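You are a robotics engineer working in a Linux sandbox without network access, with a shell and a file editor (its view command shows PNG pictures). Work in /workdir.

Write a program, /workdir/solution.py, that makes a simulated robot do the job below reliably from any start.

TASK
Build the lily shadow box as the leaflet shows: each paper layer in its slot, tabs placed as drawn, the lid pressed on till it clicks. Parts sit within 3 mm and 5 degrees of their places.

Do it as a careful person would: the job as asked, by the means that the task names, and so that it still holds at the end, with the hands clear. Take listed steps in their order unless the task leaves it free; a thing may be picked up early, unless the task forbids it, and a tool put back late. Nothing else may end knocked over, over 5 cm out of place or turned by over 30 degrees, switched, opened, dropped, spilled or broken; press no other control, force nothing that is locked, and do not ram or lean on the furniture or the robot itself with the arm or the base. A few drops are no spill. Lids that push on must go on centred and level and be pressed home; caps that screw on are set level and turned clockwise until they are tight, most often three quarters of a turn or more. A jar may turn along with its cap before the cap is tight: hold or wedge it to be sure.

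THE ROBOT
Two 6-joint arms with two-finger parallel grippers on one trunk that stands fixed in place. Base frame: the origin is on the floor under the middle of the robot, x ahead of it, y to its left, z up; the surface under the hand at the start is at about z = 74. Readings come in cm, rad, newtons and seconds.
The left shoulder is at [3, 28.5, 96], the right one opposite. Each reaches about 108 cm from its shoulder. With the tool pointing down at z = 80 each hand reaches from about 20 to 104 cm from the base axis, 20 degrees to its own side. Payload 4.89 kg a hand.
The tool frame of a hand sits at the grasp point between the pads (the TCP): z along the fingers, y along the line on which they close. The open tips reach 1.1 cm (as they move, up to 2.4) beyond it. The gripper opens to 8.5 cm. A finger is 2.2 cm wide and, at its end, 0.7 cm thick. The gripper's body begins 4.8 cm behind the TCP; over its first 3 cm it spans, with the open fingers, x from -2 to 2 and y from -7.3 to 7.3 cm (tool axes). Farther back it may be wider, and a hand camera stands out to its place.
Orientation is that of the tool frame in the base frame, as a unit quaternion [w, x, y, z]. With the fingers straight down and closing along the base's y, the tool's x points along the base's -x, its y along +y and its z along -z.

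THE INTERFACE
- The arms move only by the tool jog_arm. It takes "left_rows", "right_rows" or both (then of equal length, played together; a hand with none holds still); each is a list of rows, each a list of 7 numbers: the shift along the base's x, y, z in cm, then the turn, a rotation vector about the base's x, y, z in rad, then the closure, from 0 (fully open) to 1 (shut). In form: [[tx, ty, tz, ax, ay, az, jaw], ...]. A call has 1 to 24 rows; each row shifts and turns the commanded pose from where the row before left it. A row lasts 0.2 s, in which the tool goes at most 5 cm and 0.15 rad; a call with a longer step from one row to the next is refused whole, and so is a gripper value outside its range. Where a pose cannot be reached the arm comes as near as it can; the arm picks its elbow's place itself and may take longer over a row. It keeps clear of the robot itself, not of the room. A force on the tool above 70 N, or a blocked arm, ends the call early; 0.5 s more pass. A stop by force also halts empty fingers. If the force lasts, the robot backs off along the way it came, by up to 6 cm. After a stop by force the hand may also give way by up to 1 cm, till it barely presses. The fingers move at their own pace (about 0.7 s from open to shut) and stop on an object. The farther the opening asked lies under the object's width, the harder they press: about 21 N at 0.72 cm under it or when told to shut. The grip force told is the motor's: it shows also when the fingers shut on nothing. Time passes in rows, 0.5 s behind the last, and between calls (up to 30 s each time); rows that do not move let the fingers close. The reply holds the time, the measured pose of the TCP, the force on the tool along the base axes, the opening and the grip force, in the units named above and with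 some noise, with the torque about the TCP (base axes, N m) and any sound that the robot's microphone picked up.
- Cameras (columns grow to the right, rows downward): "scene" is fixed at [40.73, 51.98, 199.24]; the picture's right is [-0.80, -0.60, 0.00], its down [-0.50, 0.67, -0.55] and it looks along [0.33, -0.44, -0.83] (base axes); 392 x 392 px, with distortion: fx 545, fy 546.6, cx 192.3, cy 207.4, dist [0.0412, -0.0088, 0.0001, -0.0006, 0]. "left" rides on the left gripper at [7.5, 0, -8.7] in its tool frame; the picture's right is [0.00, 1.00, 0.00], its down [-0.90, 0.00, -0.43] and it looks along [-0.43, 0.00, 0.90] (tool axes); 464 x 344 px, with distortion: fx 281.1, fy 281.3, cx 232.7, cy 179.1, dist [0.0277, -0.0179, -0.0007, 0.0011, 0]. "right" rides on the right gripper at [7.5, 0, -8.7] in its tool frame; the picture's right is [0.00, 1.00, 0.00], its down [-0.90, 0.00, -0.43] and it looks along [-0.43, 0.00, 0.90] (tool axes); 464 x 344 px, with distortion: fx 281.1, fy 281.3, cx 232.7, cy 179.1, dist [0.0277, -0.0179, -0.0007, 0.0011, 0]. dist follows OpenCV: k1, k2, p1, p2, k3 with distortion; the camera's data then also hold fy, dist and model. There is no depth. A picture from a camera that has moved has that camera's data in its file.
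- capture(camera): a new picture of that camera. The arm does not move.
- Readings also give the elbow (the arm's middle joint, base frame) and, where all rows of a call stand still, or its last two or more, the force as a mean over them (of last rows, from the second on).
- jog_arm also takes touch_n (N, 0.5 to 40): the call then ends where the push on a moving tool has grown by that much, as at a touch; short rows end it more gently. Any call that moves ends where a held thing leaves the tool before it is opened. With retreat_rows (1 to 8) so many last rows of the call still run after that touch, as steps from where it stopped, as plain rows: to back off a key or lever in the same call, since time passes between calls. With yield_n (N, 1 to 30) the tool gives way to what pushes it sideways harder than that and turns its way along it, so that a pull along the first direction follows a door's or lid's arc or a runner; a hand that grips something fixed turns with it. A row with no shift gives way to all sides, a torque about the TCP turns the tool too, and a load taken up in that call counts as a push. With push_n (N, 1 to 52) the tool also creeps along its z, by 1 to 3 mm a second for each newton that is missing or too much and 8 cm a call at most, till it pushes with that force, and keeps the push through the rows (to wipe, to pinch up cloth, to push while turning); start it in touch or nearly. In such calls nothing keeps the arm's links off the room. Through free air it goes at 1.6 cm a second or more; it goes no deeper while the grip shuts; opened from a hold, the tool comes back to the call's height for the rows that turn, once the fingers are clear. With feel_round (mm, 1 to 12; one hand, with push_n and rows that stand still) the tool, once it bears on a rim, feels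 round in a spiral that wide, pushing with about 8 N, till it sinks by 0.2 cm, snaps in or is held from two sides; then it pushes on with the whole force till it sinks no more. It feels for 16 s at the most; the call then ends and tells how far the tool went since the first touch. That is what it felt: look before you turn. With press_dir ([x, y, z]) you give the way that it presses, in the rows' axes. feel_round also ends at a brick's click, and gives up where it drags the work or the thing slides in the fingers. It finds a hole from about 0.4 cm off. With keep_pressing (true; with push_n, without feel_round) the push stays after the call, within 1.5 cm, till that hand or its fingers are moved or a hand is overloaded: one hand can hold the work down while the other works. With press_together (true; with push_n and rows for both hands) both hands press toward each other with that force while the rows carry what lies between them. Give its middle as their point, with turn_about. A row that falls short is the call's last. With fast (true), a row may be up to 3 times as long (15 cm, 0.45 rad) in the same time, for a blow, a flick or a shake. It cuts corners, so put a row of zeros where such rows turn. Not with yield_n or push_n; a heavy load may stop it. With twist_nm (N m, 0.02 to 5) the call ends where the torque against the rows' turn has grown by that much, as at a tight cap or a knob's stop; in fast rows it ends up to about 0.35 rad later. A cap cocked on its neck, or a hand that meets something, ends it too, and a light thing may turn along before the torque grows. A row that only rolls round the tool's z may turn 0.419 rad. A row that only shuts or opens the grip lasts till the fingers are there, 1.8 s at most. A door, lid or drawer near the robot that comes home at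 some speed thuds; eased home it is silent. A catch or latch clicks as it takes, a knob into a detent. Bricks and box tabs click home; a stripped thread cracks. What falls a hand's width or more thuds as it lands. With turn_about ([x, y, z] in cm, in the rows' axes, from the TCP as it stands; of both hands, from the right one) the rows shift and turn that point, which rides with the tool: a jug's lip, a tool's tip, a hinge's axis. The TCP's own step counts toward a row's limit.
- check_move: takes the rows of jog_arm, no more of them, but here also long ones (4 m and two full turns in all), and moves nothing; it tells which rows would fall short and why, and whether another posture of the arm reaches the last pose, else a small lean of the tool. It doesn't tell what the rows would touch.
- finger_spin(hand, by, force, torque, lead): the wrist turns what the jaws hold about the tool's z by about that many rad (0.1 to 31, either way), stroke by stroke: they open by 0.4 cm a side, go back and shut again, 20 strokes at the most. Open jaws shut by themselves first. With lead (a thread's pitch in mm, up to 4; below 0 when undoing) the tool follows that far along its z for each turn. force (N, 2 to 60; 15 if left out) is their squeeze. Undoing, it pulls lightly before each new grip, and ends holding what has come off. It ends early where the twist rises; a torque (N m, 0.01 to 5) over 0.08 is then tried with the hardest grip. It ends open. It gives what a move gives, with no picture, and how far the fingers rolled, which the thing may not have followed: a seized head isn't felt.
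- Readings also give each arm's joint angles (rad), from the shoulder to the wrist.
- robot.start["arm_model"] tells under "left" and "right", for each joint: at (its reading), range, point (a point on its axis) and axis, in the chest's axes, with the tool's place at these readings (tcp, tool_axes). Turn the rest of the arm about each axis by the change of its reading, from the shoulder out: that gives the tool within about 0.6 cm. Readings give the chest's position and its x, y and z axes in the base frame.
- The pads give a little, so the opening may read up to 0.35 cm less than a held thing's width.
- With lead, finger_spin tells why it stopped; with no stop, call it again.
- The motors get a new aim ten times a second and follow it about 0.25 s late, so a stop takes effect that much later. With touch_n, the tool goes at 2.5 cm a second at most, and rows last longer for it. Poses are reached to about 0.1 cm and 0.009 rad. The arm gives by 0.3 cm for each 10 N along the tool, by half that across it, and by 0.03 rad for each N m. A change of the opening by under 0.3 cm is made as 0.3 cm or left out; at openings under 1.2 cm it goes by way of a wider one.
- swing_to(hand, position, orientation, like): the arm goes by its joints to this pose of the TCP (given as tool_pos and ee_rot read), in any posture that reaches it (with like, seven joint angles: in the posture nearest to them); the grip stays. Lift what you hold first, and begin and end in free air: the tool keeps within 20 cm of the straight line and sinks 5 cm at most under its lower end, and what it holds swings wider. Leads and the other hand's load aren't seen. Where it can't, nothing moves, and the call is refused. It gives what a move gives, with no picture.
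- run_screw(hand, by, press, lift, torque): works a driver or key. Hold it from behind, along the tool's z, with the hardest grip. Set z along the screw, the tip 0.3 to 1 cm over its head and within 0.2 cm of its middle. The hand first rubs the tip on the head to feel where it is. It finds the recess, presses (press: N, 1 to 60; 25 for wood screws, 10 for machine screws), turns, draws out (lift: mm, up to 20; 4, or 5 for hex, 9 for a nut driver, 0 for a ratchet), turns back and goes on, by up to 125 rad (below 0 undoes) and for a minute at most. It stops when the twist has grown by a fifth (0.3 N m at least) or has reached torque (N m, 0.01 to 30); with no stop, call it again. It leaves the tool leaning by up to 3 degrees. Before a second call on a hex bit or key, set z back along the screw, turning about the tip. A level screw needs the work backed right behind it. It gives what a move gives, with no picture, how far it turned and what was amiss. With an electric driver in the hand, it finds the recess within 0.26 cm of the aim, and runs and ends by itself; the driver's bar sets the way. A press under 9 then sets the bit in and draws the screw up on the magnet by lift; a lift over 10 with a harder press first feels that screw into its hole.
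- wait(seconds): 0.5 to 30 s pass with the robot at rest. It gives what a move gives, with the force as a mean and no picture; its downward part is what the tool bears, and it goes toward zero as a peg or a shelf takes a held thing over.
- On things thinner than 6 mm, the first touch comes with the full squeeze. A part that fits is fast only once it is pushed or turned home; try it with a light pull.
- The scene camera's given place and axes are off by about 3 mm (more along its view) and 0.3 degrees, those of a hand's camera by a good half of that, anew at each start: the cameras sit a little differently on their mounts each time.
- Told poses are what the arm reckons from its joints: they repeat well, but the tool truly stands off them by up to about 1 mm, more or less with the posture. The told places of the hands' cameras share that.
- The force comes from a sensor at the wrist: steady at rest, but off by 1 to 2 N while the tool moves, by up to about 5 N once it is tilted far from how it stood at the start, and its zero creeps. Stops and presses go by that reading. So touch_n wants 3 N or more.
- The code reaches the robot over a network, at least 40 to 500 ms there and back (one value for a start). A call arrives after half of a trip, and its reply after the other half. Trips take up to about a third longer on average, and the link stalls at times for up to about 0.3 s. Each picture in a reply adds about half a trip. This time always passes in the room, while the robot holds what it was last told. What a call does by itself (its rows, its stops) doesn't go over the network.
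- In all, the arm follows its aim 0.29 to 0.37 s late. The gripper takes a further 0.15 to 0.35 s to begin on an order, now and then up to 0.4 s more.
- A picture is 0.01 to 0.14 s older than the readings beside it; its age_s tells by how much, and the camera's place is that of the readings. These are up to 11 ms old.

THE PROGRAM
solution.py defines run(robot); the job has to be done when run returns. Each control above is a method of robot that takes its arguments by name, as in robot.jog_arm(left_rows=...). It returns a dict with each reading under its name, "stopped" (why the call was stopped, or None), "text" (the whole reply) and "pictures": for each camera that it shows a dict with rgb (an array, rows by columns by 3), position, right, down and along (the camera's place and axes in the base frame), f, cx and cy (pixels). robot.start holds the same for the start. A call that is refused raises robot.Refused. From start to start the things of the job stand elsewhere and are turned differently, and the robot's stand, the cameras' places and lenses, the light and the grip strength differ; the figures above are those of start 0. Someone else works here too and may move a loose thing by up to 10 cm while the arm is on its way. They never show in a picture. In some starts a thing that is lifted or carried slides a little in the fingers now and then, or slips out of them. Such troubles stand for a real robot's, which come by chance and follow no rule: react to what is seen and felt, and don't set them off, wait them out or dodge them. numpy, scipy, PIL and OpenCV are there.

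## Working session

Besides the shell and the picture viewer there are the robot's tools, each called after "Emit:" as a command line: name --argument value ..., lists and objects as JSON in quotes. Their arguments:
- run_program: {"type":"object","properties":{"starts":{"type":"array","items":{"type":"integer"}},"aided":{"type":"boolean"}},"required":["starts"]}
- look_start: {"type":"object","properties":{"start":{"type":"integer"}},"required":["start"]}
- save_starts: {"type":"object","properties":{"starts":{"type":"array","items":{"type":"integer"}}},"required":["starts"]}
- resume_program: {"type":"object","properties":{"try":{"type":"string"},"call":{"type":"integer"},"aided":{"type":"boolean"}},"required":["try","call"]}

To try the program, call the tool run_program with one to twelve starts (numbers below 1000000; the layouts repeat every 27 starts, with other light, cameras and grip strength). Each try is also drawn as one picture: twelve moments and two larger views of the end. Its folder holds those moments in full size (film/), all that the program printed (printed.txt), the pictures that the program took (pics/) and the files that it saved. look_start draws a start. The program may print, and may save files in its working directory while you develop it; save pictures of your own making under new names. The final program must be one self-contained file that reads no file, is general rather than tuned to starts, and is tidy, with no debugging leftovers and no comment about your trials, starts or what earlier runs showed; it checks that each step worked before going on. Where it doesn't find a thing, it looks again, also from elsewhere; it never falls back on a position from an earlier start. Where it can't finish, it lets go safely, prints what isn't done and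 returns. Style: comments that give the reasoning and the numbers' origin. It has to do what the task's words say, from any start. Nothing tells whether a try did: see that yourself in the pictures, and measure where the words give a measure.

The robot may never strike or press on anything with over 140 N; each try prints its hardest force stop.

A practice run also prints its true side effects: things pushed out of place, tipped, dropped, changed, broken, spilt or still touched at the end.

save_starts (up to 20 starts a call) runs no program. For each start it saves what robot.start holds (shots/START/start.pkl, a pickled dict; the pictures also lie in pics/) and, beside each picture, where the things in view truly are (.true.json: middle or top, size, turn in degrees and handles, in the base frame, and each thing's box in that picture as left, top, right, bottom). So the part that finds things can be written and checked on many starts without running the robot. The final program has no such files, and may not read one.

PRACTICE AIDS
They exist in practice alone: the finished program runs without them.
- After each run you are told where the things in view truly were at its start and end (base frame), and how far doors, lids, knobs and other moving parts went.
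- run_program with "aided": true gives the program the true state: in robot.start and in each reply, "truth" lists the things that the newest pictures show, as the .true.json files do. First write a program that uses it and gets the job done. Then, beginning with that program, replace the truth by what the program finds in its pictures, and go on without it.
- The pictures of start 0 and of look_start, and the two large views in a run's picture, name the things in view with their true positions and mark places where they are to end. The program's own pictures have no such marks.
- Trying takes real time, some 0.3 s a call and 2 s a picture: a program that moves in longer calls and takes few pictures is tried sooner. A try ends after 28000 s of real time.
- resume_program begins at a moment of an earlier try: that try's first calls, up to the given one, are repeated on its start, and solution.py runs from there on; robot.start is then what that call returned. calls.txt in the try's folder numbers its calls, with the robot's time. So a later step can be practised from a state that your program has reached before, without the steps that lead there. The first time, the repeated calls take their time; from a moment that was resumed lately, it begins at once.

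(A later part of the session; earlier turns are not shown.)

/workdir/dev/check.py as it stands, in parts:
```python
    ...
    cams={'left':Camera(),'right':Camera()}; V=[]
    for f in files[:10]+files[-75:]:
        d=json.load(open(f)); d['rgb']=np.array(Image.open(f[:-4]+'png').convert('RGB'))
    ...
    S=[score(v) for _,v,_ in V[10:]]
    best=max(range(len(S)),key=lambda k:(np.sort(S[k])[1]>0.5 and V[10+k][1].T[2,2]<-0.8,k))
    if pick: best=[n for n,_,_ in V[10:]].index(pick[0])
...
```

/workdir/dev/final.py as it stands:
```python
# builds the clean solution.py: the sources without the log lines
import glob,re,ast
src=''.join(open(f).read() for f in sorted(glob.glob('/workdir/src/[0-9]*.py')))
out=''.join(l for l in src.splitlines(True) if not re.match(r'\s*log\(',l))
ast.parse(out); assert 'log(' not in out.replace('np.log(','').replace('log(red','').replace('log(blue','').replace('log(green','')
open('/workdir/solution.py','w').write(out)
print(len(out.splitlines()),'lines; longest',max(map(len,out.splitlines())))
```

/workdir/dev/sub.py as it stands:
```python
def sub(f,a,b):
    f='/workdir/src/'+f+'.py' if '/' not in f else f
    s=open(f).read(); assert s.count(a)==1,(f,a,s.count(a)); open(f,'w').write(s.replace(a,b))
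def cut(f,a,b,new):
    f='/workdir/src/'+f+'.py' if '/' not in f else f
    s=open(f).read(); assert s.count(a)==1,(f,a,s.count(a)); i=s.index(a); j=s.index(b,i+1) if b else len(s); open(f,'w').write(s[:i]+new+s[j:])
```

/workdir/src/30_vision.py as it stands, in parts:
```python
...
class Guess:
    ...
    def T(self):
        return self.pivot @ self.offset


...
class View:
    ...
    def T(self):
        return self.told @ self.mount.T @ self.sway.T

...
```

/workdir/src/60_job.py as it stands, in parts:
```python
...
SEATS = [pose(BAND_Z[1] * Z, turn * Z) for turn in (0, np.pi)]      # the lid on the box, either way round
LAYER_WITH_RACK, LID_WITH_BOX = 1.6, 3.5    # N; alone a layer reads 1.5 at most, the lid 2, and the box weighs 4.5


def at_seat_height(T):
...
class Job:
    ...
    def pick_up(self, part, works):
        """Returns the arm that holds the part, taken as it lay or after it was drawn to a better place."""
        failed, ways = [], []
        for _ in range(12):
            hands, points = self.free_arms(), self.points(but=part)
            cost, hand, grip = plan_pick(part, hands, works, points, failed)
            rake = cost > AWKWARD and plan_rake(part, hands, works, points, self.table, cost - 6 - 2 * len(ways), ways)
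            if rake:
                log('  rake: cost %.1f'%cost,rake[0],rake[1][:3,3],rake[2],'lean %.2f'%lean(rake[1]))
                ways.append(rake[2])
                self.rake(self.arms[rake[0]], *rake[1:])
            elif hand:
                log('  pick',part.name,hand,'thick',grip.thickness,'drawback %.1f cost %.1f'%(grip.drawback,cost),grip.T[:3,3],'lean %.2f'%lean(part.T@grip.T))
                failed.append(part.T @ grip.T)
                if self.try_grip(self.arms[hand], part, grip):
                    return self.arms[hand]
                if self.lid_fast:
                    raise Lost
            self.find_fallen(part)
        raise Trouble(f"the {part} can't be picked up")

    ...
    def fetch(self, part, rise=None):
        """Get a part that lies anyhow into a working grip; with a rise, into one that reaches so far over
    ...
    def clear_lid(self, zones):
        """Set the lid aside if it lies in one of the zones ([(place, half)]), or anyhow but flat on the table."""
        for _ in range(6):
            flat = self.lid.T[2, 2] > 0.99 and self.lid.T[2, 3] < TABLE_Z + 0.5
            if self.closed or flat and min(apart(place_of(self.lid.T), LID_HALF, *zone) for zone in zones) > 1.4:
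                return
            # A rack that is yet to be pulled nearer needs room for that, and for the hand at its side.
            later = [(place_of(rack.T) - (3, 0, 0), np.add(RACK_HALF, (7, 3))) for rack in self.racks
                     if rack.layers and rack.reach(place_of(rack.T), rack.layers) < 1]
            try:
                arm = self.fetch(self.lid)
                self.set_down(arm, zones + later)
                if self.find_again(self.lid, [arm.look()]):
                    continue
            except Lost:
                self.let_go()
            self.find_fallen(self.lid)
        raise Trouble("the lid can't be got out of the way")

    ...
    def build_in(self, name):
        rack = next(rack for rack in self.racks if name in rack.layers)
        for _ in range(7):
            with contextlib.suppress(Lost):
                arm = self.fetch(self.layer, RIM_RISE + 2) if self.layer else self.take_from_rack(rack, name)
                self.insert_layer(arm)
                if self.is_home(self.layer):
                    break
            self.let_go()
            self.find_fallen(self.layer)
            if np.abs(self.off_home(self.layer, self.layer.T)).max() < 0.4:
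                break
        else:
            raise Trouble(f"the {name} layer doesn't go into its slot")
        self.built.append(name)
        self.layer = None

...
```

```bash
cd /workdir; python - <<'E'
exec(open('dev/sub.py').read())
sub('60_job',"""and the box weighs 4.5
""","""and the box weighs 4.5
ATTEMPTS = 12       # at one part; it may slip several times running, and a new attempt costs only time
""")
sub('60_job',"""        for _ in range(7):
            with contextlib.suppress(Lost):
                arm = self.fetch(self.layer""","""        for _ in range(ATTEMPTS):
            with contextlib.suppress(Lost):
                arm = self.fetch(self.layer""")
sub('60_job',"""        for _ in range(7):
            self.lid_fast = False""","""        for _ in range(ATTEMPTS):
            self.lid_fast = False""")
sub('60_job',"""        for _ in range(6):
            flat = self.lid""","""        for _ in range(ATTEMPTS):
            flat = self.lid""")
sub('60_job',"""        for _ in range(12):
            hands, points""","""        for _ in range(ATTEMPTS):
            hands, points""")
E
python dev/final.py; cat src/20_shapes.py; sed -n 60,90p src/10_geometry.py
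```

```text
2111 lines; longest 120
# ----------------------------------------------------------------------------------------------
# The kit. Sizes (cm) are measured from close pictures of the parts.
# Box, lid and rack: origin under the middle, z up, x along the layers, front (window) toward -y.
# Layer: origin over the middle at the height of the tab's top, x to the right, y up, z to the front.
# ----------------------------------------------------------------------------------------------
TABLE_Z = 74.0
WORK_DEPTH = 95.0       # the leaflet stands farther away than this
BOX_HALF, BOX_INNER, BOX_HEIGHT, BOX_FLOOR = (7.51, 4.41), (6.71, 3.8), 12.8, 1.0
BAND_HALF, BAND_Z = (7.85, 4.75), (11.4, 12.0)      # the wooden band on which the lid comes to rest
WINDOW_HALF, WINDOW_BOTTOM = 5.9, 1.8
SLOT_PITCH = 0.9
LID_HALF, LID_HEIGHT, LID_WALL, HANDLE_HALF, HANDLE_TOP = (7.85, 4.75), 3.4, 0.3, (3.0, 0.7), 5.8
RACK_HALF, RACK_PLATE, RACK_PITCH, RAIL_HALF, RAIL_TOP, RAIL_WALL = (7.5, 11.5), 0.8, 6.0, (7.2, 0.74), 2.2, 0.4
LAYER_HALF, LAYER_HEIGHT, LAYER_THICK, BAR, TAB_HALF, TAB_HEIGHT = 6.6, 13.6, 0.4, 0.9, 1.2, 1.8

# Steps 2 to 9 of the leaflet: from the back wall to the window, each with the place of its tab
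# as seen through the window.
TABS = {"cream": 4.2, "blue": 1.4, "teal": -1.4, "pink": -4.2,
        "red": 4.2, "yellow": 1.4, "green": -1.4, "black": -4.2}
# Rectangles (x from, x to, y from, y to), mirrored in x, that cover the thin picture in each frame.
PICTURES = {"cream": [(0, 5.7, -12.7, -2.7)],
            "blue": [(0, 5.7, -12.7, -7.0)],
            "teal": [(1.8, 5.7, -12.2, -6.0), (1.8, 3.4, -6.0, -3.8)],
            "pink": [(0, 1.6, -7.5, -2.7), (0, 4.7, -10.5, -7.5)],
            "red": [(0, 4.7, -8.3, -5.0), (0, 1.6, -12.7, -8.3)],
            "yellow": [(0, 2.3, -10.0, -5.5), (0, 0.2, -12.7, -10.0)],
            "green": [(1.4, 5.4, -12.7, -8.8)],
            "black": [(2.8, 5.7, -5.4, -2.7), (2.8, 5.7, -12.7, -10.0)]}
UPRIGHT = frame((0, 0, 0), X, -Y)       # a layer that stands in box or rack, facing the front
FACINGS = np.eye(4), pose(turn=np.pi * Y)

# Colours relative to the table's, which takes out light and white balance:
# log(red / green), log(blue / green), green.
COLOURS = {"table": (0.0, 0.0, 0.9), "white": (-0.13, 0.15, 1.45), "wood": (0.06, -0.22, 1.15),
           "cream": (-0.11, 0.0, 1.5), "black": (-0.1, 0.2, 0.33), "yellow": (0.0, -0.8, 1.35),
           "pink": (0.15, 0.29, 1.2), "red": (1.0, 0.5, 0.4), "blue": (-0.45, 0.48, 0.85),
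           "teal": (-0.9, 0.07, 0.75), "green": (-0.55, -0.6, 0.85)}


def cuboid(half, z):
    return np.array([-half[0], -half[1], z[0]]), np.array([half[0], half[1], z[1]])


def outline(half, spacing):
    """Points along a rectangle round the origin."""
    xs, ys = (np.linspace(-h, h, int(2 * h / spacing) + 2) for h in half)
    return [(x, y) for x in xs for y in (ys[0], ys[-1])] + [(x, y) for x in (xs[0], xs[-1]) for y in ys[1:-1]]


def grid(half, spacing):
    """Points that fill a rectangle round the origin."""
    return list(itertools.product(*(np.linspace(-h, h, int(2 * h / spacing) + 2) for h in half)))


def walls(half, thick, z):
    """Four cuboids, inside a rectangle round the origin."""
    return [np.sort([[*corner, z[0]], [*(corner - 2 * t * half - n * thick), z[1]]], axis=0)
            for n, t in ((X[:2], Y[:2]), (-X[:2], Y[:2]), (Y[:2], X[:2]), (-Y[:2], X[:2]))
            for corner in [(n + t) * half]]


def skin(solids, spacing):
    """Points on the faces of cuboids."""
    points = []
    for low, high in solids:
        block = np.stack(np.meshgrid(*(np.linspace(a, b, int((b - a) / spacing) + 2) for a, b in zip(low, high))), -1)
        points.append(block[((block == low) | (block == high)).any(axis=-1)])
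    return np.concatenate(points)


class Shape:
    """What is known of a part: the cuboids that it is made of (pieces), fewer that do for hiding
    things (solids), edges to fit, and colour marks (point, colour, weight) for the coarse search."""

    def __init__(self):
        self.pieces, self.solids, self.marks = [], [], []
        self.edges = np.zeros((0, 4, 3))        # point, direction, normal of face 1 and of face 2
        self.cues, self.creases = np.array([], str), np.array([], bool)

    def points(self):
        return skin(self.pieces, 0.5)

    def middle(self):
        return (self.points.min(axis=0) + self.points.max(axis=0)) / 2

    def add_edge(self, a, b, face1, face2, cue, crease=False):
        """The cue names the image feature that is higher on face 1 than beyond the edge. A crease
        shows whenever face 1 does; other edges are used only where they are the part's outline."""
        a, b = np.array(a, float), np.array(b, float)
        length = np.linalg.norm(b - a)
        spots = np.linspace(0.3, length - 0.3, max(int(length / 0.4), 1))
        rows = [(a + unit(b - a) * s, unit(b - a), face1, face2) for s in spots]
        self.edges = np.concatenate([self.edges, rows])
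        self.cues = np.append(self.cues, [cue] * len(rows))
        self.creases = np.append(self.creases, [crease] * len(rows))

    def add_solid(self, low, high, cue=None, skip=()):
        """A cuboid and, with a cue, its edges except those of the faces whose normals are in skip."""
        self.solids.append((np.array(low, float), np.array(high, float)))
        if cue is None:
            return
        for i, j, k in ((0, 1, 2), (0, 2, 1), (1, 2, 0)):
            for si, sj in itertools.product((-1, 1), repeat=2):
                faces = si * np.eye(3)[i], sj * np.eye(3)[j]
                if high[k] - low[k] < 1 or any(f @ s > 0 for f in faces for s in skip):
                    continue
                a = np.where(faces[0] + faces[1] > 0, high, low)
                self.add_edge(a, a + np.eye(3)[k] * (high[k] - low[k]), *faces, cue)

    def add_marks(self, points, z, colour, weight):
        self.marks += [(np.array([x, y, z]), colour, weight / len(points)) for x, y in points]


def sides(half, z):
    """Ends and outward normal of the four sides of a level rectangle."""
    for n, t in ((X, Y), (-X, Y), (Y, X), (-Y, X)):
        middle, along = n * [*half, 0] + z * Z, t * [*half, 0]
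        yield middle - along, middle + along, n


def box_shape():
    s = Shape()
    (x, y), (xi, yi), top = BOX_HALF, BOX_INNER, BOX_HEIGHT
    sides_of_box = walls(BOX_HALF, np.subtract(BOX_HALF, BOX_INNER), (0, top))
    s.pieces = sides_of_box + walls(BAND_HALF, 0.3, BAND_Z)
    s.solids = sides_of_box + [cuboid(BAND_HALF, BAND_Z)]
    for a, b, n in sides(BOX_HALF, top):
        s.add_edge(a, b, Z, n, "light")
    for a, b, n in sides(BOX_INNER, top):
        s.add_edge(a, b, Z, -n, "light", crease=True)
    for a, b, n in sides(BOX_HALF, BAND_Z[1]):
        s.add_edge(a, b, n, -Z, "cold", crease=True)
    for a, b, n in sides(BOX_HALF, 0):
        s.add_edge(a, b, n, -Z, "light", crease=True)
    for sx, sy in itertools.product((-1, 1), repeat=2):
        s.add_edge((sx * x, sy * y, 0.5), (sx * x, sy * y, BAND_Z[0] - 0.5), sx * X, sy * Y, "light")
    # A bright ring at the rim's height, darker on both sides of it, over walls that hide the table.
    s.add_marks(outline(((x + xi) / 2, (y + yi) / 2), 1.0), top, "light", 2.0)
    s.add_marks(outline((x + 0.7, y + 0.7), 1.0), top, "light", -1.0)
    s.add_marks(outline((xi - 0.6, yi - 0.6), 1.0), top, "light", -1.0)
    s.add_marks(outline(BOX_INNER, 3.0), 6.0, "table", -0.3)
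    return s


def lid_shape():
    s = Shape()
    s.add_solid(*cuboid(LID_HALF, (0, LID_HEIGHT)), "light")
    s.add_solid(*cuboid(HANDLE_HALF, (LID_HEIGHT, HANDLE_TOP)))
    top = cuboid(LID_HALF, (LID_HEIGHT - 0.4, LID_HEIGHT))
    s.pieces = walls(LID_HALF, LID_WALL, (0, LID_HEIGHT)) + [top, s.solids[1]]
    s.add_marks(outline(np.subtract(LID_HALF, 0.7), 1.0), LID_HEIGHT, "white", 1.0)
    s.add_marks(outline(np.add(LID_HALF, 0.7), 1.0), LID_HEIGHT, "white", -0.8)
    s.add_marks(grid(np.subtract(HANDLE_HALF, 0.4), 0.6), HANDLE_TOP, "wood", 0.6)
    return s


def layer_shape(name):
    s = Shape()
    half, tab = LAYER_THICK / 2, TABS[name]
    s.add_solid((-LAYER_HALF, -LAYER_HEIGHT, -half), (LAYER_HALF, -TAB_HEIGHT, half), name)
    s.add_solid((tab - TAB_HALF, -TAB_HEIGHT, -half), (tab + TAB_HALF, 0, half), name, skip=[-Y])
    middle, reach = (LAYER_HEIGHT + TAB_HEIGHT) / 2, (LAYER_HEIGHT - TAB_HEIGHT) / 2
    s.pieces = [bar - middle * Y for bar in walls((LAYER_HALF, reach), BAR, (-half, half))] + [s.solids[1]]
    s.pieces += [np.sort([[sign * x0, y0, -0.05], [sign * x1, y1, 0.05]], axis=0)
                 for x0, x1, y0, y1 in PICTURES[name] for sign in (1, -1)]
    for inset, weight in ((BAR / 2, 1.0), (-0.5, -1.0)):    # on the frame, and beside it
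        ring = outline((LAYER_HALF - inset, reach - inset), 1.0)
        s.add_marks([(x, y - middle) for x, y in ring], 0, name, weight)
    for side, weight in ((1, 0.2), (-1, -0.2)):             # the tab tells front from back
        s.add_marks([(side * tab + x, y - TAB_HEIGHT / 2) for x, y in grid((0.8, 0.5), 0.8)], 0, name, weight)
    window = np.subtract(grid((LAYER_HALF - 1.6, reach - 1.6), 1.6), (0, middle))
    xs, ys = np.abs(window[:, 0]), window[:, 1]
    outside = np.min([np.max([x0 - xs, xs - x1, y0 - ys, ys - y1], axis=0)
                      for x0, x1, y0, y1 in PICTURES[name]], axis=0)
    s.add_marks(window[outside < 0], 0, name, 0.3)          # the picture tells up from down
    s.add_marks(window[outside > 0.3], 0, name, -0.3)
    return s


LAYERS = {name: layer_shape(name) for name in TABS}


def in_rack(place):
    """Pose of a layer in the rack's frame; places count from the front."""
    return pose((0, (place - 1.5) * RACK_PITCH, RACK_PLATE + LAYER_HEIGHT)) @ UPRIGHT


def in_box(name):
    """Pose of a layer that is home, in the box's frame."""
    slot = list(TABS).index(name)
    return pose((0, (3.5 - slot) * SLOT_PITCH, BOX_FLOOR + LAYER_HEIGHT)) @ UPRIGHT


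def rack_shape(filled):
    """A rack with layers in these places."""
    s = Shape()
    s.add_solid(*cuboid(RACK_HALF, (0, RACK_PLATE)))
    s.pieces = s.solids[:1]
    for a, b, n in sides(RACK_HALF, RACK_PLATE):
        s.add_edge(a, b, Z, n, "warm", crease=True)
    for place in range(4):
        along = in_rack(place)[1, 3] * Y
        s.add_solid(*np.add(cuboid(RAIL_HALF, (RACK_PLATE, RAIL_TOP)), along))
        s.pieces += [wall + along for wall in walls(RAIL_HALF, RAIL_WALL, (RACK_PLATE, RAIL_TOP))]
        for a, b, n in sides(RAIL_HALF, RAIL_TOP):
            s.add_edge(a + along, b + along, Z, n, "light", crease=True)
    s.add_marks(outline(np.subtract(RACK_HALF, 0.7), 1.5), RACK_PLATE, "wood", 1.0)
    s.add_marks(outline(np.add(RACK_HALF, 0.8), 1.5), RACK_PLATE, "wood", -1.0)
    for place in filled:
        y, top = in_rack(place)[1, 3], RACK_PLATE + LAYER_HEIGHT - TAB_HEIGHT
        bar = np.linspace(-6, 6, 9)
        s.add_marks([(x, y) for x in bar], top - 0.4, "paper", 0.4)
        s.add_marks([(x, y + dy) for x in bar for dy in (-1.5, 1.5)], top + 0.6, "paper", -0.2)
        s.add_marks([(x, y) for x in (-6.15, 6.15)], top - 4, "paper", 0.15)
    return s


def step(A, B):
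    """Shift and rotation vector, in base axes, that lead from pose A to pose B."""
    return B[:3, 3] - A[:3, 3], Rotation.from_matrix(B[:3, :3] @ A[:3, :3].T).as_rotvec()


def gap(A, B):
    """Distance and angle between two poses."""
    shift, turn = step(A, B)
    return np.linalg.norm(shift), np.linalg.norm(turn)


def yaw_of(T):
    return np.arctan2(T[1, 0], T[0, 0])


def wrap(angle):
    return (angle + np.pi) % (2 * np.pi) - np.pi


def all_of(*axes):
    """All combinations of the axes' values, one a row."""
    return np.stack(np.meshgrid(*axes, indexing="ij"), -1).reshape(-1, len(axes)).astype(float)
```

```bash
cd /workdir; rm -rf old/src_d; cp -r src old/src_d; cp solution.py old/final_d.py; grep -nE "log\(|open\(|truth|pickle|SPY|print\(" solution.py; python -m pyflakes solution.py 2>/dev/null; python -c "import solution"; md5sum solution.py
```

```text
116:# log(red / green), log(blue / green), green.
448:        """The commonest colour where the table top is in the picture, as log(red / green),
454:        logs = np.log(pixels[uv[:, 1], uv[:, 0]] if len(uv) > 200 else pixels[::8, ::8].reshape(-1, 3))
472:            tint = np.stack([np.log(r / g), np.log(b / g), np.log(g)], -1)
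477:                off = (tint - [rg, bg, np.log(level)]) / [spread, spread, 0.35]
2110:        print(f"Not done: {trouble}. Not in place: {', '.join(left) or 'no part'}.")
7a7da6e751c4e9bcecd3f04e7a641d96  solution.py
```

Emit:
run_program --starts '[171,172,173,174,175,176,177,178,179,180,181,182]'

```text
start 171: the program ran to its end; ended at 852 s after 430 calls; force stops 0; side effects: none; picture: runs/041_start171/film.png
truly, at the start (base frame, cm): shadow box middle [87.4, 5.0, 80.4], turned 162.0 degrees; black paper layer middle [75.9, -16.4, 81.6], turned -122.0 degrees; green paper layer middle [92.7, 25.1, 81.6], turned -96.0 degrees; yellow paper layer middle [86.1, -22.7, 81.6], turned -122.0 degrees; red paper layer middle [81.2, 26.4, 81.6], turned -96.0 degrees; pink paper layer middle [81.0, -19.6, 81.6], turned -122.0 degrees; teal paper layer middle [98.7, 24.4, 81.6], turned -96.0 degrees; blue paper layer middle [87.2, 25.7, 81.6], turned -96.0 degrees; cream paper layer middle [70.8, -13.3, 81.6], turned -122.0 degrees; shadow box lid middle [66.7, 15.3, 76.9], turned -75.0 degrees; slotted rack middle [78.3, -17.9, 75.1], turned -122.0 degrees
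truly, at the end (base frame, cm): shadow box middle [71.6, 6.0, 80.4], turned 90.0 degrees; shadow box lid middle [71.6, 6.0, 88.9], turned 90.0 degrees

start 172: the program ran to its end; ended at 881 s after 437 calls; force stops 0; side effects: none; picture: runs/041_start172/film.png
truly, at the start (base frame, cm): shadow box middle [83.5, -8.5, 80.4], turned 103.0 degrees; black paper layer middle [80.3, -37.7, 81.6], turned -127.0 degrees; green paper layer middle [91.5, 20.1, 81.6], turned -97.0 degrees; yellow paper layer middle [90.0, -44.8, 81.6], turned -127.0 degrees; red paper layer middle [80.1, 21.5, 81.6], turned -97.0 degrees; pink paper layer middle [85.2, -41.2, 81.6], turned -127.0 degrees; teal paper layer middle [97.5, 19.3, 81.6], turned -97.0 degrees; blue paper layer middle [86.0, 20.8, 81.6], turned -97.0 degrees; cream paper layer middle [75.5, -34.1, 81.6], turned -127.0 degrees; shadow box lid middle [67.3, -4.0, 76.9], turned -89.0 degrees
truly, at the end (base frame, cm): shadow box middle [73.3, 2.1, 80.4], turned 90.0 degrees; shadow box lid middle [73.3, 2.1, 88.9], turned -90.0 degrees

start 173: the program ran to its end; ended at 780 s after 367 calls; force stops 0; side effects: none; picture: runs/041_start173/film.png
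truly, at the start (base frame, cm): shadow box middle [88.1, -5.4, 80.4], turned -95.0 degrees; black paper layer middle [73.2, -26.1, 81.6], turned -116.0 degrees; green paper layer middle [77.5, 20.3, 81.6], turned -55.0 degrees; yellow paper layer middle [83.9, -31.4, 81.6], turned -116.0 degrees; red paper layer middle [68.1, 13.6, 81.6], turned -55.0 degrees; pink paper layer middle [78.5, -28.7, 81.6], turned -116.0 degrees; teal paper layer middle [82.4, 23.7, 81.6], turned -55.0 degrees; blue paper layer middle [73.0, 17.0, 81.6], turned -55.0 degrees; cream paper layer middle [67.8, -23.4, 81.6], turned -116.0 degrees; shadow box lid middle [73.0, -2.0, 76.9], turned -3.0 degrees; slotted rack middle [75.6, -27.3, 75.1], turned -116.0 degrees; slotted rack middle [75.3, 18.7, 75.1], turned -55.0 degrees
truly, at the end (base frame, cm): shadow box middle [70.5, -3.8, 80.4], turned -90.0 degrees; black paper layer middle [67.3, -3.8, 81.8], turned -90.0 degrees; green paper layer middle [68.2, -3.9, 81.8], turned -90.0 degrees; yellow paper layer middle [69.2, -3.8, 81.8], turned -90.0 degrees; red paper layer middle [70.0, -3.8, 81.8], turned -90.0 degrees; pink paper layer middle [70.9, -3.8, 81.8], turned -90.0 degrees; teal paper layer middle [71.8, -3.9, 81.8], turned -90.0 degrees; blue paper layer middle [72.7, -3.9, 81.8], turned -90.0 degrees; shadow box lid middle [70.5, -3.8, 88.9], turned -90.0 degrees

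start 174: the program ran to its end; ended at 709 s after 358 calls; force stops 0; side effects: none; picture: runs/041_start174/film.png
truly, at the start (base frame, cm): shadow box middle [96.5, -7.7, 80.4], turned -33.0 degrees; black paper layer middle [79.2, -26.3, 81.6], turned -96.0 degrees; green paper layer middle [83.0, 22.4, 81.6], turned -109.0 degrees; yellow paper layer middle [91.1, -27.6, 81.6], turned -96.0 degrees; red paper layer middle [72.0, 26.1, 81.6], turned -109.0 degrees; pink paper layer middle [85.2, -27.0, 81.6], turned -96.0 degrees; teal paper layer middle [88.7, 20.5, 81.6], turned -109.0 degrees; blue paper layer middle [77.7, 24.2, 81.6], turned -109.0 degrees; cream paper layer middle [73.2, -25.7, 81.6], turned -96.0 degrees; shadow box lid middle [73.0, -4.3, 76.9], turned 72.0 degrees; slotted rack middle [80.3, 23.3, 75.1], turned -109.0 degrees
truly, at the end (base frame, cm): shadow box middle [72.3, 0.1, 80.4], turned -90.0 degrees; black paper layer middle [69.2, 0.1, 81.8], turned -90.0 degrees; green paper layer middle [70.1, 0.1, 81.8], turned -90.0 degrees; yellow paper layer middle [70.9, 0.1, 81.8], turned -90.0 degrees; red paper layer middle [71.9, 0.1, 81.8], turned -90.0 degrees; pink paper layer middle [72.8, 0.1, 81.8], turned -90.0 degrees; teal paper layer middle [73.7, 0.1, 81.8], turned -90.0 degrees; blue paper layer middle [74.6, 0.1, 81.8], turned -90.0 degrees; shadow box lid middle [72.3, 0.1, 88.9], turned 90.0 degrees

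start 175: the program ran to its end; ended at 731 s after 374 calls; force stops 0; side effects: none; picture: runs/041_start175/film.png
truly, at the start (base frame, cm): shadow box middle [92.6, 5.3, 80.4], turned 60.0 degrees; black paper layer middle [79.0, -30.0, 81.6], turned -101.0 degrees; green paper layer middle [77.1, 27.4, 81.6], turned -122.0 degrees; yellow paper layer middle [90.8, -32.2, 81.6], turned -101.0 degrees; red paper layer middle [67.3, 33.6, 81.6], turned -122.0 degrees; pink paper layer middle [84.9, -31.1, 81.6], turned -101.0 degrees; teal paper layer middle [82.2, 24.2, 81.6], turned -122.0 degrees; blue paper layer middle [72.4, 30.4, 81.6], turned -122.0 degrees; cream paper layer middle [73.1, -28.9, 81.6], turned -101.0 degrees; shadow box lid middle [73.7, 2.8, 76.9], turned -102.0 degrees; slotted rack middle [74.8, 28.9, 75.1], turned -122.0 degrees
truly, at the end (base frame, cm): shadow box middle [73.7, 1.9, 80.4], turned 90.0 degrees; shadow box lid middle [73.7, 1.9, 88.9], turned -90.0 degrees; slotted rack middle [74.8, 28.9, 75.1], turned -122.0 degrees

start 176: the program ran to its end; ended at 789 s after 357 calls; force stops 0; side effects: none; picture: runs/041_start176/film.png
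truly, at the start (base frame, cm): shadow box middle [91.9, 4.0, 80.4], turned -113.0 degrees; black paper layer middle [79.4, -21.8, 81.6], turned -58.0 degrees; green paper layer middle [78.2, 26.9, 81.6], turned -88.0 degrees; yellow paper layer middle [89.6, -15.5, 81.6], turned -58.0 degrees; red paper layer middle [66.6, 26.6, 81.6], turned -88.0 degrees; pink paper layer middle [84.5, -18.7, 81.6], turned -58.0 degrees; teal paper layer middle [84.2, 27.1, 81.6], turned -88.0 degrees; blue paper layer middle [72.6, 26.7, 81.6], turned -88.0 degrees; cream paper layer middle [74.3, -24.9, 81.6], turned -58.0 degrees; shadow box lid middle [68.0, 7.7, 76.9], turned -103.0 degrees; slotted rack middle [75.4, 26.8, 75.1], turned -88.0 degrees; slotted rack middle [81.8, -20.3, 75.1], turned -58.0 degrees
truly, at the end (base frame, cm): shadow box middle [72.3, 1.9, 80.4], turned -90.0 degrees; black paper layer middle [69.2, 1.9, 81.8], turned -90.0 degrees; shadow box lid middle [72.3, 1.9, 88.9], turned 90.0 degrees; slotted rack middle [75.4, 26.8, 75.1], turned -88.0 degrees

start 177: the program ran to its end; ended at 695 s after 368 calls; force stops 0; side effects: none; picture: runs/041_start177/film.png
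truly, at the start (base frame, cm): shadow box middle [91.7, -2.4, 80.4], turned 156.0 degrees; black paper layer middle [73.9, -23.6, 81.6], turned -99.0 degrees; green paper layer middle [76.2, 17.3, 81.6], turned -77.0 degrees; yellow paper layer middle [85.7, -25.4, 81.6], turned -99.0 degrees; red paper layer middle [65.0, 14.7, 81.6], turned -77.0 degrees; pink paper layer middle [79.8, -24.5, 81.6], turned -99.0 degrees; teal paper layer middle [82.1, 18.6, 81.6], turned -77.0 degrees; blue paper layer middle [70.8, 16.0, 81.6], turned -77.0 degrees; cream paper layer middle [67.9, -22.7, 81.6], turned -99.0 degrees; shadow box lid middle [69.5, -1.1, 76.9], turned -175.0 degrees; slotted rack middle [76.6, -24.0, 75.1], turned -99.0 degrees; slotted rack middle [73.5, 16.7, 75.1], turned -77.0 degrees
truly, at the end (base frame, cm): shadow box middle [69.7, -4.0, 80.4], turned 90.0 degrees; shadow box lid middle [69.7, -4.0, 88.9], turned -90.0 degrees

start 178: the program ran to its end; ended at 819 s after 403 calls; force stops 0; side effects: none; picture: runs/041_start178/film.png
truly, at the start (base frame, cm): shadow box middle [83.8, -6.7, 80.4], turned 69.0 degrees; black paper layer middle [77.6, -29.5, 81.6], turned -84.0 degrees; green paper layer middle [91.8, 18.4, 81.6], turned -76.0 degrees; yellow paper layer middle [89.6, -28.3, 81.6], turned -84.0 degrees; red paper layer middle [80.6, 15.7, 81.6], turned -76.0 degrees; pink paper layer middle [83.6, -28.9, 81.6], turned -84.0 degrees; teal paper layer middle [97.7, 19.9, 81.6], turned -76.0 degrees; blue paper layer middle [86.5, 17.1, 81.6], turned -76.0 degrees; cream paper layer middle [71.7, -30.1, 81.6], turned -84.0 degrees; shadow box lid middle [68.6, 0.4, 76.9], turned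 -79.0 degrees; slotted rack middle [80.4, -29.2, 75.1], turned -84.0 degrees; slotted rack middle [89.2, 17.8, 75.1], turned -76.0 degrees
truly, at the end (base frame, cm): shadow box middle [70.1, -2.0, 80.4], turned 90.0 degrees; shadow box lid middle [70.1, -2.0, 88.9], turned -90.0 degrees

start 179: the program ran to its end; ended at 748 s after 409 calls; force stops 0; side effects: none; picture: runs/041_start179/film.png
truly, at the start (base frame, cm): shadow box middle [88.9, 4.0, 80.4], turned 87.0 degrees; black paper layer middle [87.3, -18.8, 81.6], turned -94.0 degrees; green paper layer middle [80.2, 29.1, 81.6], turned -88.0 degrees; yellow paper layer middle [99.3, -19.7, 81.6], turned -94.0 degrees; red paper layer middle [68.7, 28.7, 81.6], turned -88.0 degrees; pink paper layer middle [93.3, -19.2, 81.6], turned -94.0 degrees; teal paper layer middle [86.2, 29.3, 81.6], turned -88.0 degrees; blue paper layer middle [74.7, 28.9, 81.6], turned -88.0 degrees; cream paper layer middle [81.3, -18.3, 81.6], turned -94.0 degrees; shadow box lid middle [72.1, -0.2, 76.9], turned 136.0 degrees; slotted rack middle [77.4, 29.0, 75.1], turned -88.0 degrees
truly, at the end (base frame, cm): shadow box middle [73.1, 2.1, 80.4], turned 90.0 degrees; shadow box lid middle [73.1, 2.1, 88.9], turned -90.0 degrees

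start 180: the program ran to its end; ended at 842 s after 406 calls; force stops 0; side effects: none; picture: runs/041_start180/film.png
truly, at the start (base frame, cm): shadow box middle [88.7, -0.1, 80.4], turned 34.0 degrees; black paper layer middle [76.2, -27.6, 81.6], turned -102.0 degrees; green paper layer middle [79.6, 22.9, 81.6], turned -76.0 degrees; yellow paper layer middle [88.0, -30.2, 81.6], turned -102.0 degrees; red paper layer middle [68.4, 20.1, 81.6], turned -76.0 degrees; pink paper layer middle [82.1, -28.9, 81.6], turned -102.0 degrees; teal paper layer middle [85.4, 24.4, 81.6], turned -76.0 degrees; blue paper layer middle [74.2, 21.6, 81.6], turned -76.0 degrees; cream paper layer middle [70.4, -26.4, 81.6], turned -102.0 degrees; shadow box lid middle [70.0, -6.0, 76.9], turned -120.0 degrees; slotted rack middle [76.9, 22.3, 75.1], turned -76.0 degrees
truly, at the end (base frame, cm): shadow box middle [72.3, -0.1, 80.4], turned 90.0 degrees; shadow box lid middle [72.3, -0.1, 88.9], turned -90.0 degrees

start 181: the program ran to its end; ended at 844 s after 416 calls; force stops 0; side effects: none; picture: runs/041_start181/film.png
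truly, at the start (base frame, cm): shadow box middle [81.9, -1.2, 80.4], turned -93.0 degrees; black paper layer middle [82.9, -22.1, 81.6], turned -94.0 degrees; green paper layer middle [91.1, 22.8, 81.6], turned -85.0 degrees; yellow paper layer middle [94.9, -23.0, 81.6], turned -94.0 degrees; red paper layer middle [79.6, 21.8, 81.6], turned -85.0 degrees; pink paper layer middle [88.9, -22.6, 81.6], turned -94.0 degrees; teal paper layer middle [97.1, 23.3, 81.6], turned -85.0 degrees; blue paper layer middle [85.5, 22.3, 81.6], turned -85.0 degrees; cream paper layer middle [76.9, -21.7, 81.6], turned -94.0 degrees; shadow box lid middle [67.1, 1.9, 76.9], turned -112.0 degrees; slotted rack middle [85.7, -22.3, 75.1], turned -94.0 degrees
truly, at the end (base frame, cm): shadow box middle [72.9, 0.1, 80.4], turned -90.0 degrees; black paper layer middle [69.8, 0.1, 81.8], turned -90.0 degrees; green paper layer middle [70.7, 0.1, 81.8], turned -90.0 degrees; yellow paper layer middle [71.6, 0.1, 81.8], turned -90.0 degrees; red paper layer middle [72.5, 0.0, 81.8], turned -90.0 degrees; shadow box lid middle [72.9, 0.1, 88.9], turned -90.0 degrees

start 182: the program ran to its end; ended at 869 s after 438 calls; force stops 0; side effects: none; picture: runs/041_start182/film.png
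truly, at the start (base frame, cm): shadow box middle [90.6, -6.2, 80.4], turned 151.0 degrees; black paper layer middle [83.0, -31.4, 81.6], turned -70.0 degrees; green paper layer middle [88.0, 22.2, 81.6], turned -84.0 degrees; yellow paper layer middle [94.3, -27.4, 81.6], turned -70.0 degrees; red paper layer middle [76.5, 21.0, 81.6], turned -84.0 degrees; pink paper layer middle [88.7, -29.4, 81.6], turned -70.0 degrees; teal paper layer middle [93.9, 22.9, 81.6], turned -84.0 degrees; blue paper layer middle [82.4, 21.6, 81.6], turned -84.0 degrees; cream paper layer middle [77.4, -33.5, 81.6], turned -70.0 degrees; shadow box lid middle [69.2, -8.4, 76.9], turned 179.0 degrees; slotted rack middle [85.2, 21.9, 75.1], turned -84.0 degrees
truly, at the end (base frame, cm): shadow box middle [72.3, 0.0, 80.4], turned 90.0 degrees; shadow box lid middle [72.3, 0.0, 88.9], turned -90.0 degrees
```

```bash
cd /workdir; sed -i 's/best=max(range(len(S)),key=lambda k:(np.sort(S\[k\])\[1\]>0.5 and V\[10+k\]\[1\].T\[2,2\]<-0.8,k))/best=max(range(len(S)),key=lambda k:S[k].sum()+2*(V[10+k][1].T[2,2]<-0.8)+0.01*k)/' dev/check.py; OMP_NUM_THREADS=1 python dev/check.py view/a.png 041_start171:71.6,6.0,90 041_start172:73.3,2.1,90 041_start173:70.5,-3.8,-90 041_start174:72.3,0.1,-90 041_start175:73.7,1.9,90 041_start176:72.3,1.9,-90 041_start177:69.7,-4.0,90 041_start178:70.1,-2.0,90 041_start179:73.1,2.1,90 041_start180:72.3,-0.1,90 041_start181:72.9,0.1,-90 041_start182:72.3,0,90; cat runs/041_*/printed.txt; head -c 600 runs/041_start171/calls.txt; echo; for r in runs/038_* runs/041_*; do echo "$r left:$(grep -c 'left the tool' $r/calls.txt) snap:$(grep -c 'snap\|click' $r/calls.txt) thud:$(grep -c thud $r/calls.txt) wait:$(grep -c wait $r/calls.txt)"; done
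```

```text
041_start171 419_right [0.4 0.9 0.9 1.  1.  0.9 0.9 0.9] 1.00
041_start172 428_right [0.2 0.9 0.9 1.  1.  0.9 0.9 0.9] 1.00
041_start173 371_right [0.9 0.9 0.9 1.  1.  1.  0.9 0.9] 0.88
041_start174 312_left [0.9 0.9 0.9 1.  1.  1.  0.9 0. ] 0.93
041_start175 377_right [0.6 0.9 0.9 1.  1.  0.9 0.9 0.9] 1.00
041_start176 360_right [0.4 0.9 0.9 1.  1.  0.9 0.9 1. ] 0.96
041_start177 374_right [0.5 0.9 0.9 1.  1.  0.9 0.8 0.9] 0.89
041_start178 393_right [0.5 0.9 0.9 1.  1.  1.  0.9 0.9] 0.99
041_start179 397_right [0.9 0.9 0.9 1.  0.9 0.5 1.  0.9] 0.99
041_start180 411_right [0.1 0.9 1.  1.  1.  0.9 0.9 0.9] 1.00
041_start181 370_right [0.5 0.9 0.9 1.  1.  1.  0.9 0.9] 0.83
041_start182 410_right [0.3 0.9 0.9 1.  1.  1.  0.9 0.9] 0.93
1 3.1 s jog_arm
2 5.1 s jog_arm
3 5.2 s capture
4 7.8 s jog_arm
5 8.0 s capture
6 11.2 s jog_arm
7 13.4 s jog_arm
8 13.6 s capture
9 16.1 s jog_arm
10 16.3 s capture
11 19.6 s jog_arm
12 26.5 s jog_arm
13 27.6 s jog_arm
14 33.4 s jog_arm
15 35.9 s jog_arm
16 37.5 s jog_arm
17 37.7 s capture
18 39.8 s jog_arm
19 41.6 s jog_arm
20 42.7 s jog_arm
21 47.9 s jog_arm
22 48.1 s capture
23 50.6 s jog_arm
24 50.8 s capture
25 54.1 s jog_arm
26 56.2 s jog_arm
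27 56.4 s capture
28 58.9 s jog_arm
29 59.1 s capture
30 62.4 s jog_arm
31 70.7 s jog_arm
32 70.9 s capture
33 75.4 s jog_arm
34 75.6 s capture
35
runs/038_start159 left:0 snap:0 thud:0 wait:1
runs/038_start160 left:0 snap:0 thud:0 wait:1
runs/038_start161 left:0 snap:0 thud:0 wait:3
runs/038_start162 left:0 snap:0 thud:0 wait:1
runs/038_start163 left:0 snap:0 thud:0 wait:1
runs/038_start164 left:0 snap:0 thud:0 wait:1
runs/038_start165 left:0 snap:0 thud:0 wait:1
runs/038_start166 left:0 snap:0 thud:0 wait:1
runs/038_start167 left:0 snap:0 thud:0 wait:1
runs/038_start168 left:0 snap:0 thud:0 wait:1
runs/038_start169 left:0 snap:0 thud:0 wait:1
runs/038_start170 left:0 snap:0 thud:0 wait:1
runs/041_start171 left:0 snap:0 thud:0 wait:1
runs/041_start172 left:0 snap:0 thud:0 wait:1
runs/041_start173 left:0 snap:0 thud:0 wait:1
runs/041_start174 left:0 snap:0 thud:0 wait:1
runs/041_start175 left:0 snap:0 thud:0 wait:1
runs/041_start176 left:0 snap:0 thud:0 wait:1
runs/041_start177 left:0 snap:0 thud:0 wait:1
runs/041_start178 left:0 snap:0 thud:0 wait:1
runs/041_start179 left:0 snap:0 thud:0 wait:1
runs/041_start180 left:0 snap:0 thud:0 wait:1
runs/041_start181 left:0 snap:0 thud:0 wait:1
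runs/041_start182 left:0 snap:0 thud:0 wait:1
```

View /workdir/view/a.png

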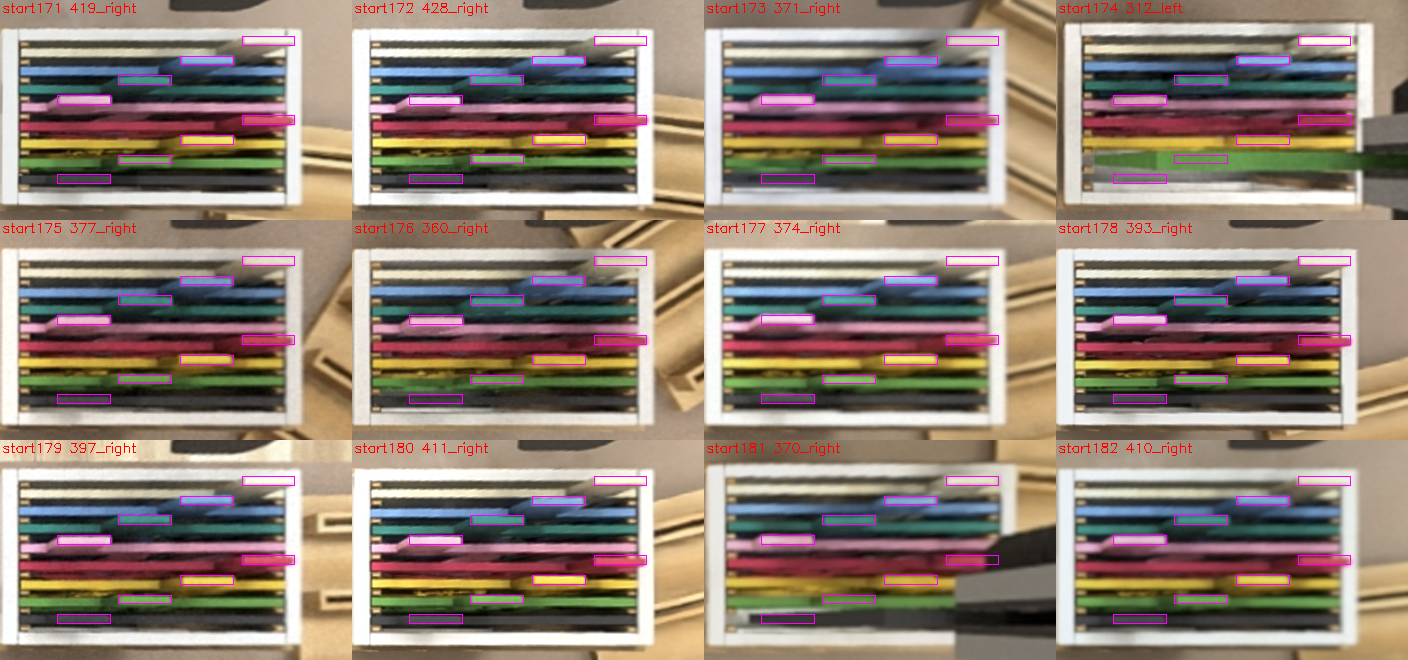

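```bash
cd /workdir; python - <<'E'
s=open('dev/check.py').read()
s=s.replace("best=max(range(len(S)),key=lambda k:S[k].sum()+2*(V[10+k][1].T[2,2]<-0.8)+0.01*k)",
"best=max(range(len(S)),key=lambda k:(np.sort(S[k])[1]>0.5 and S[k][7]>0.5 and V[10+k][1].T[2,2]<-0.8 and 'right' in V[10+k][0],k))").replace("files[-75:]","files[-130:]")
open('dev/check.py','w').write(s)
E
OMP_NUM_THREADS=1 python dev/check.py view/b.png 041_start174:72.3,0.1,-90 041_start181:72.9,0.1,-90
```

```text
041_start174 401_right [0.2 0.  0.  0.  0.  0.  0.  0. ] 0.16
041_start181 387_right [0.4 0.9 0.9 1.  1.  1.  0.9 0.9] 0.94
```

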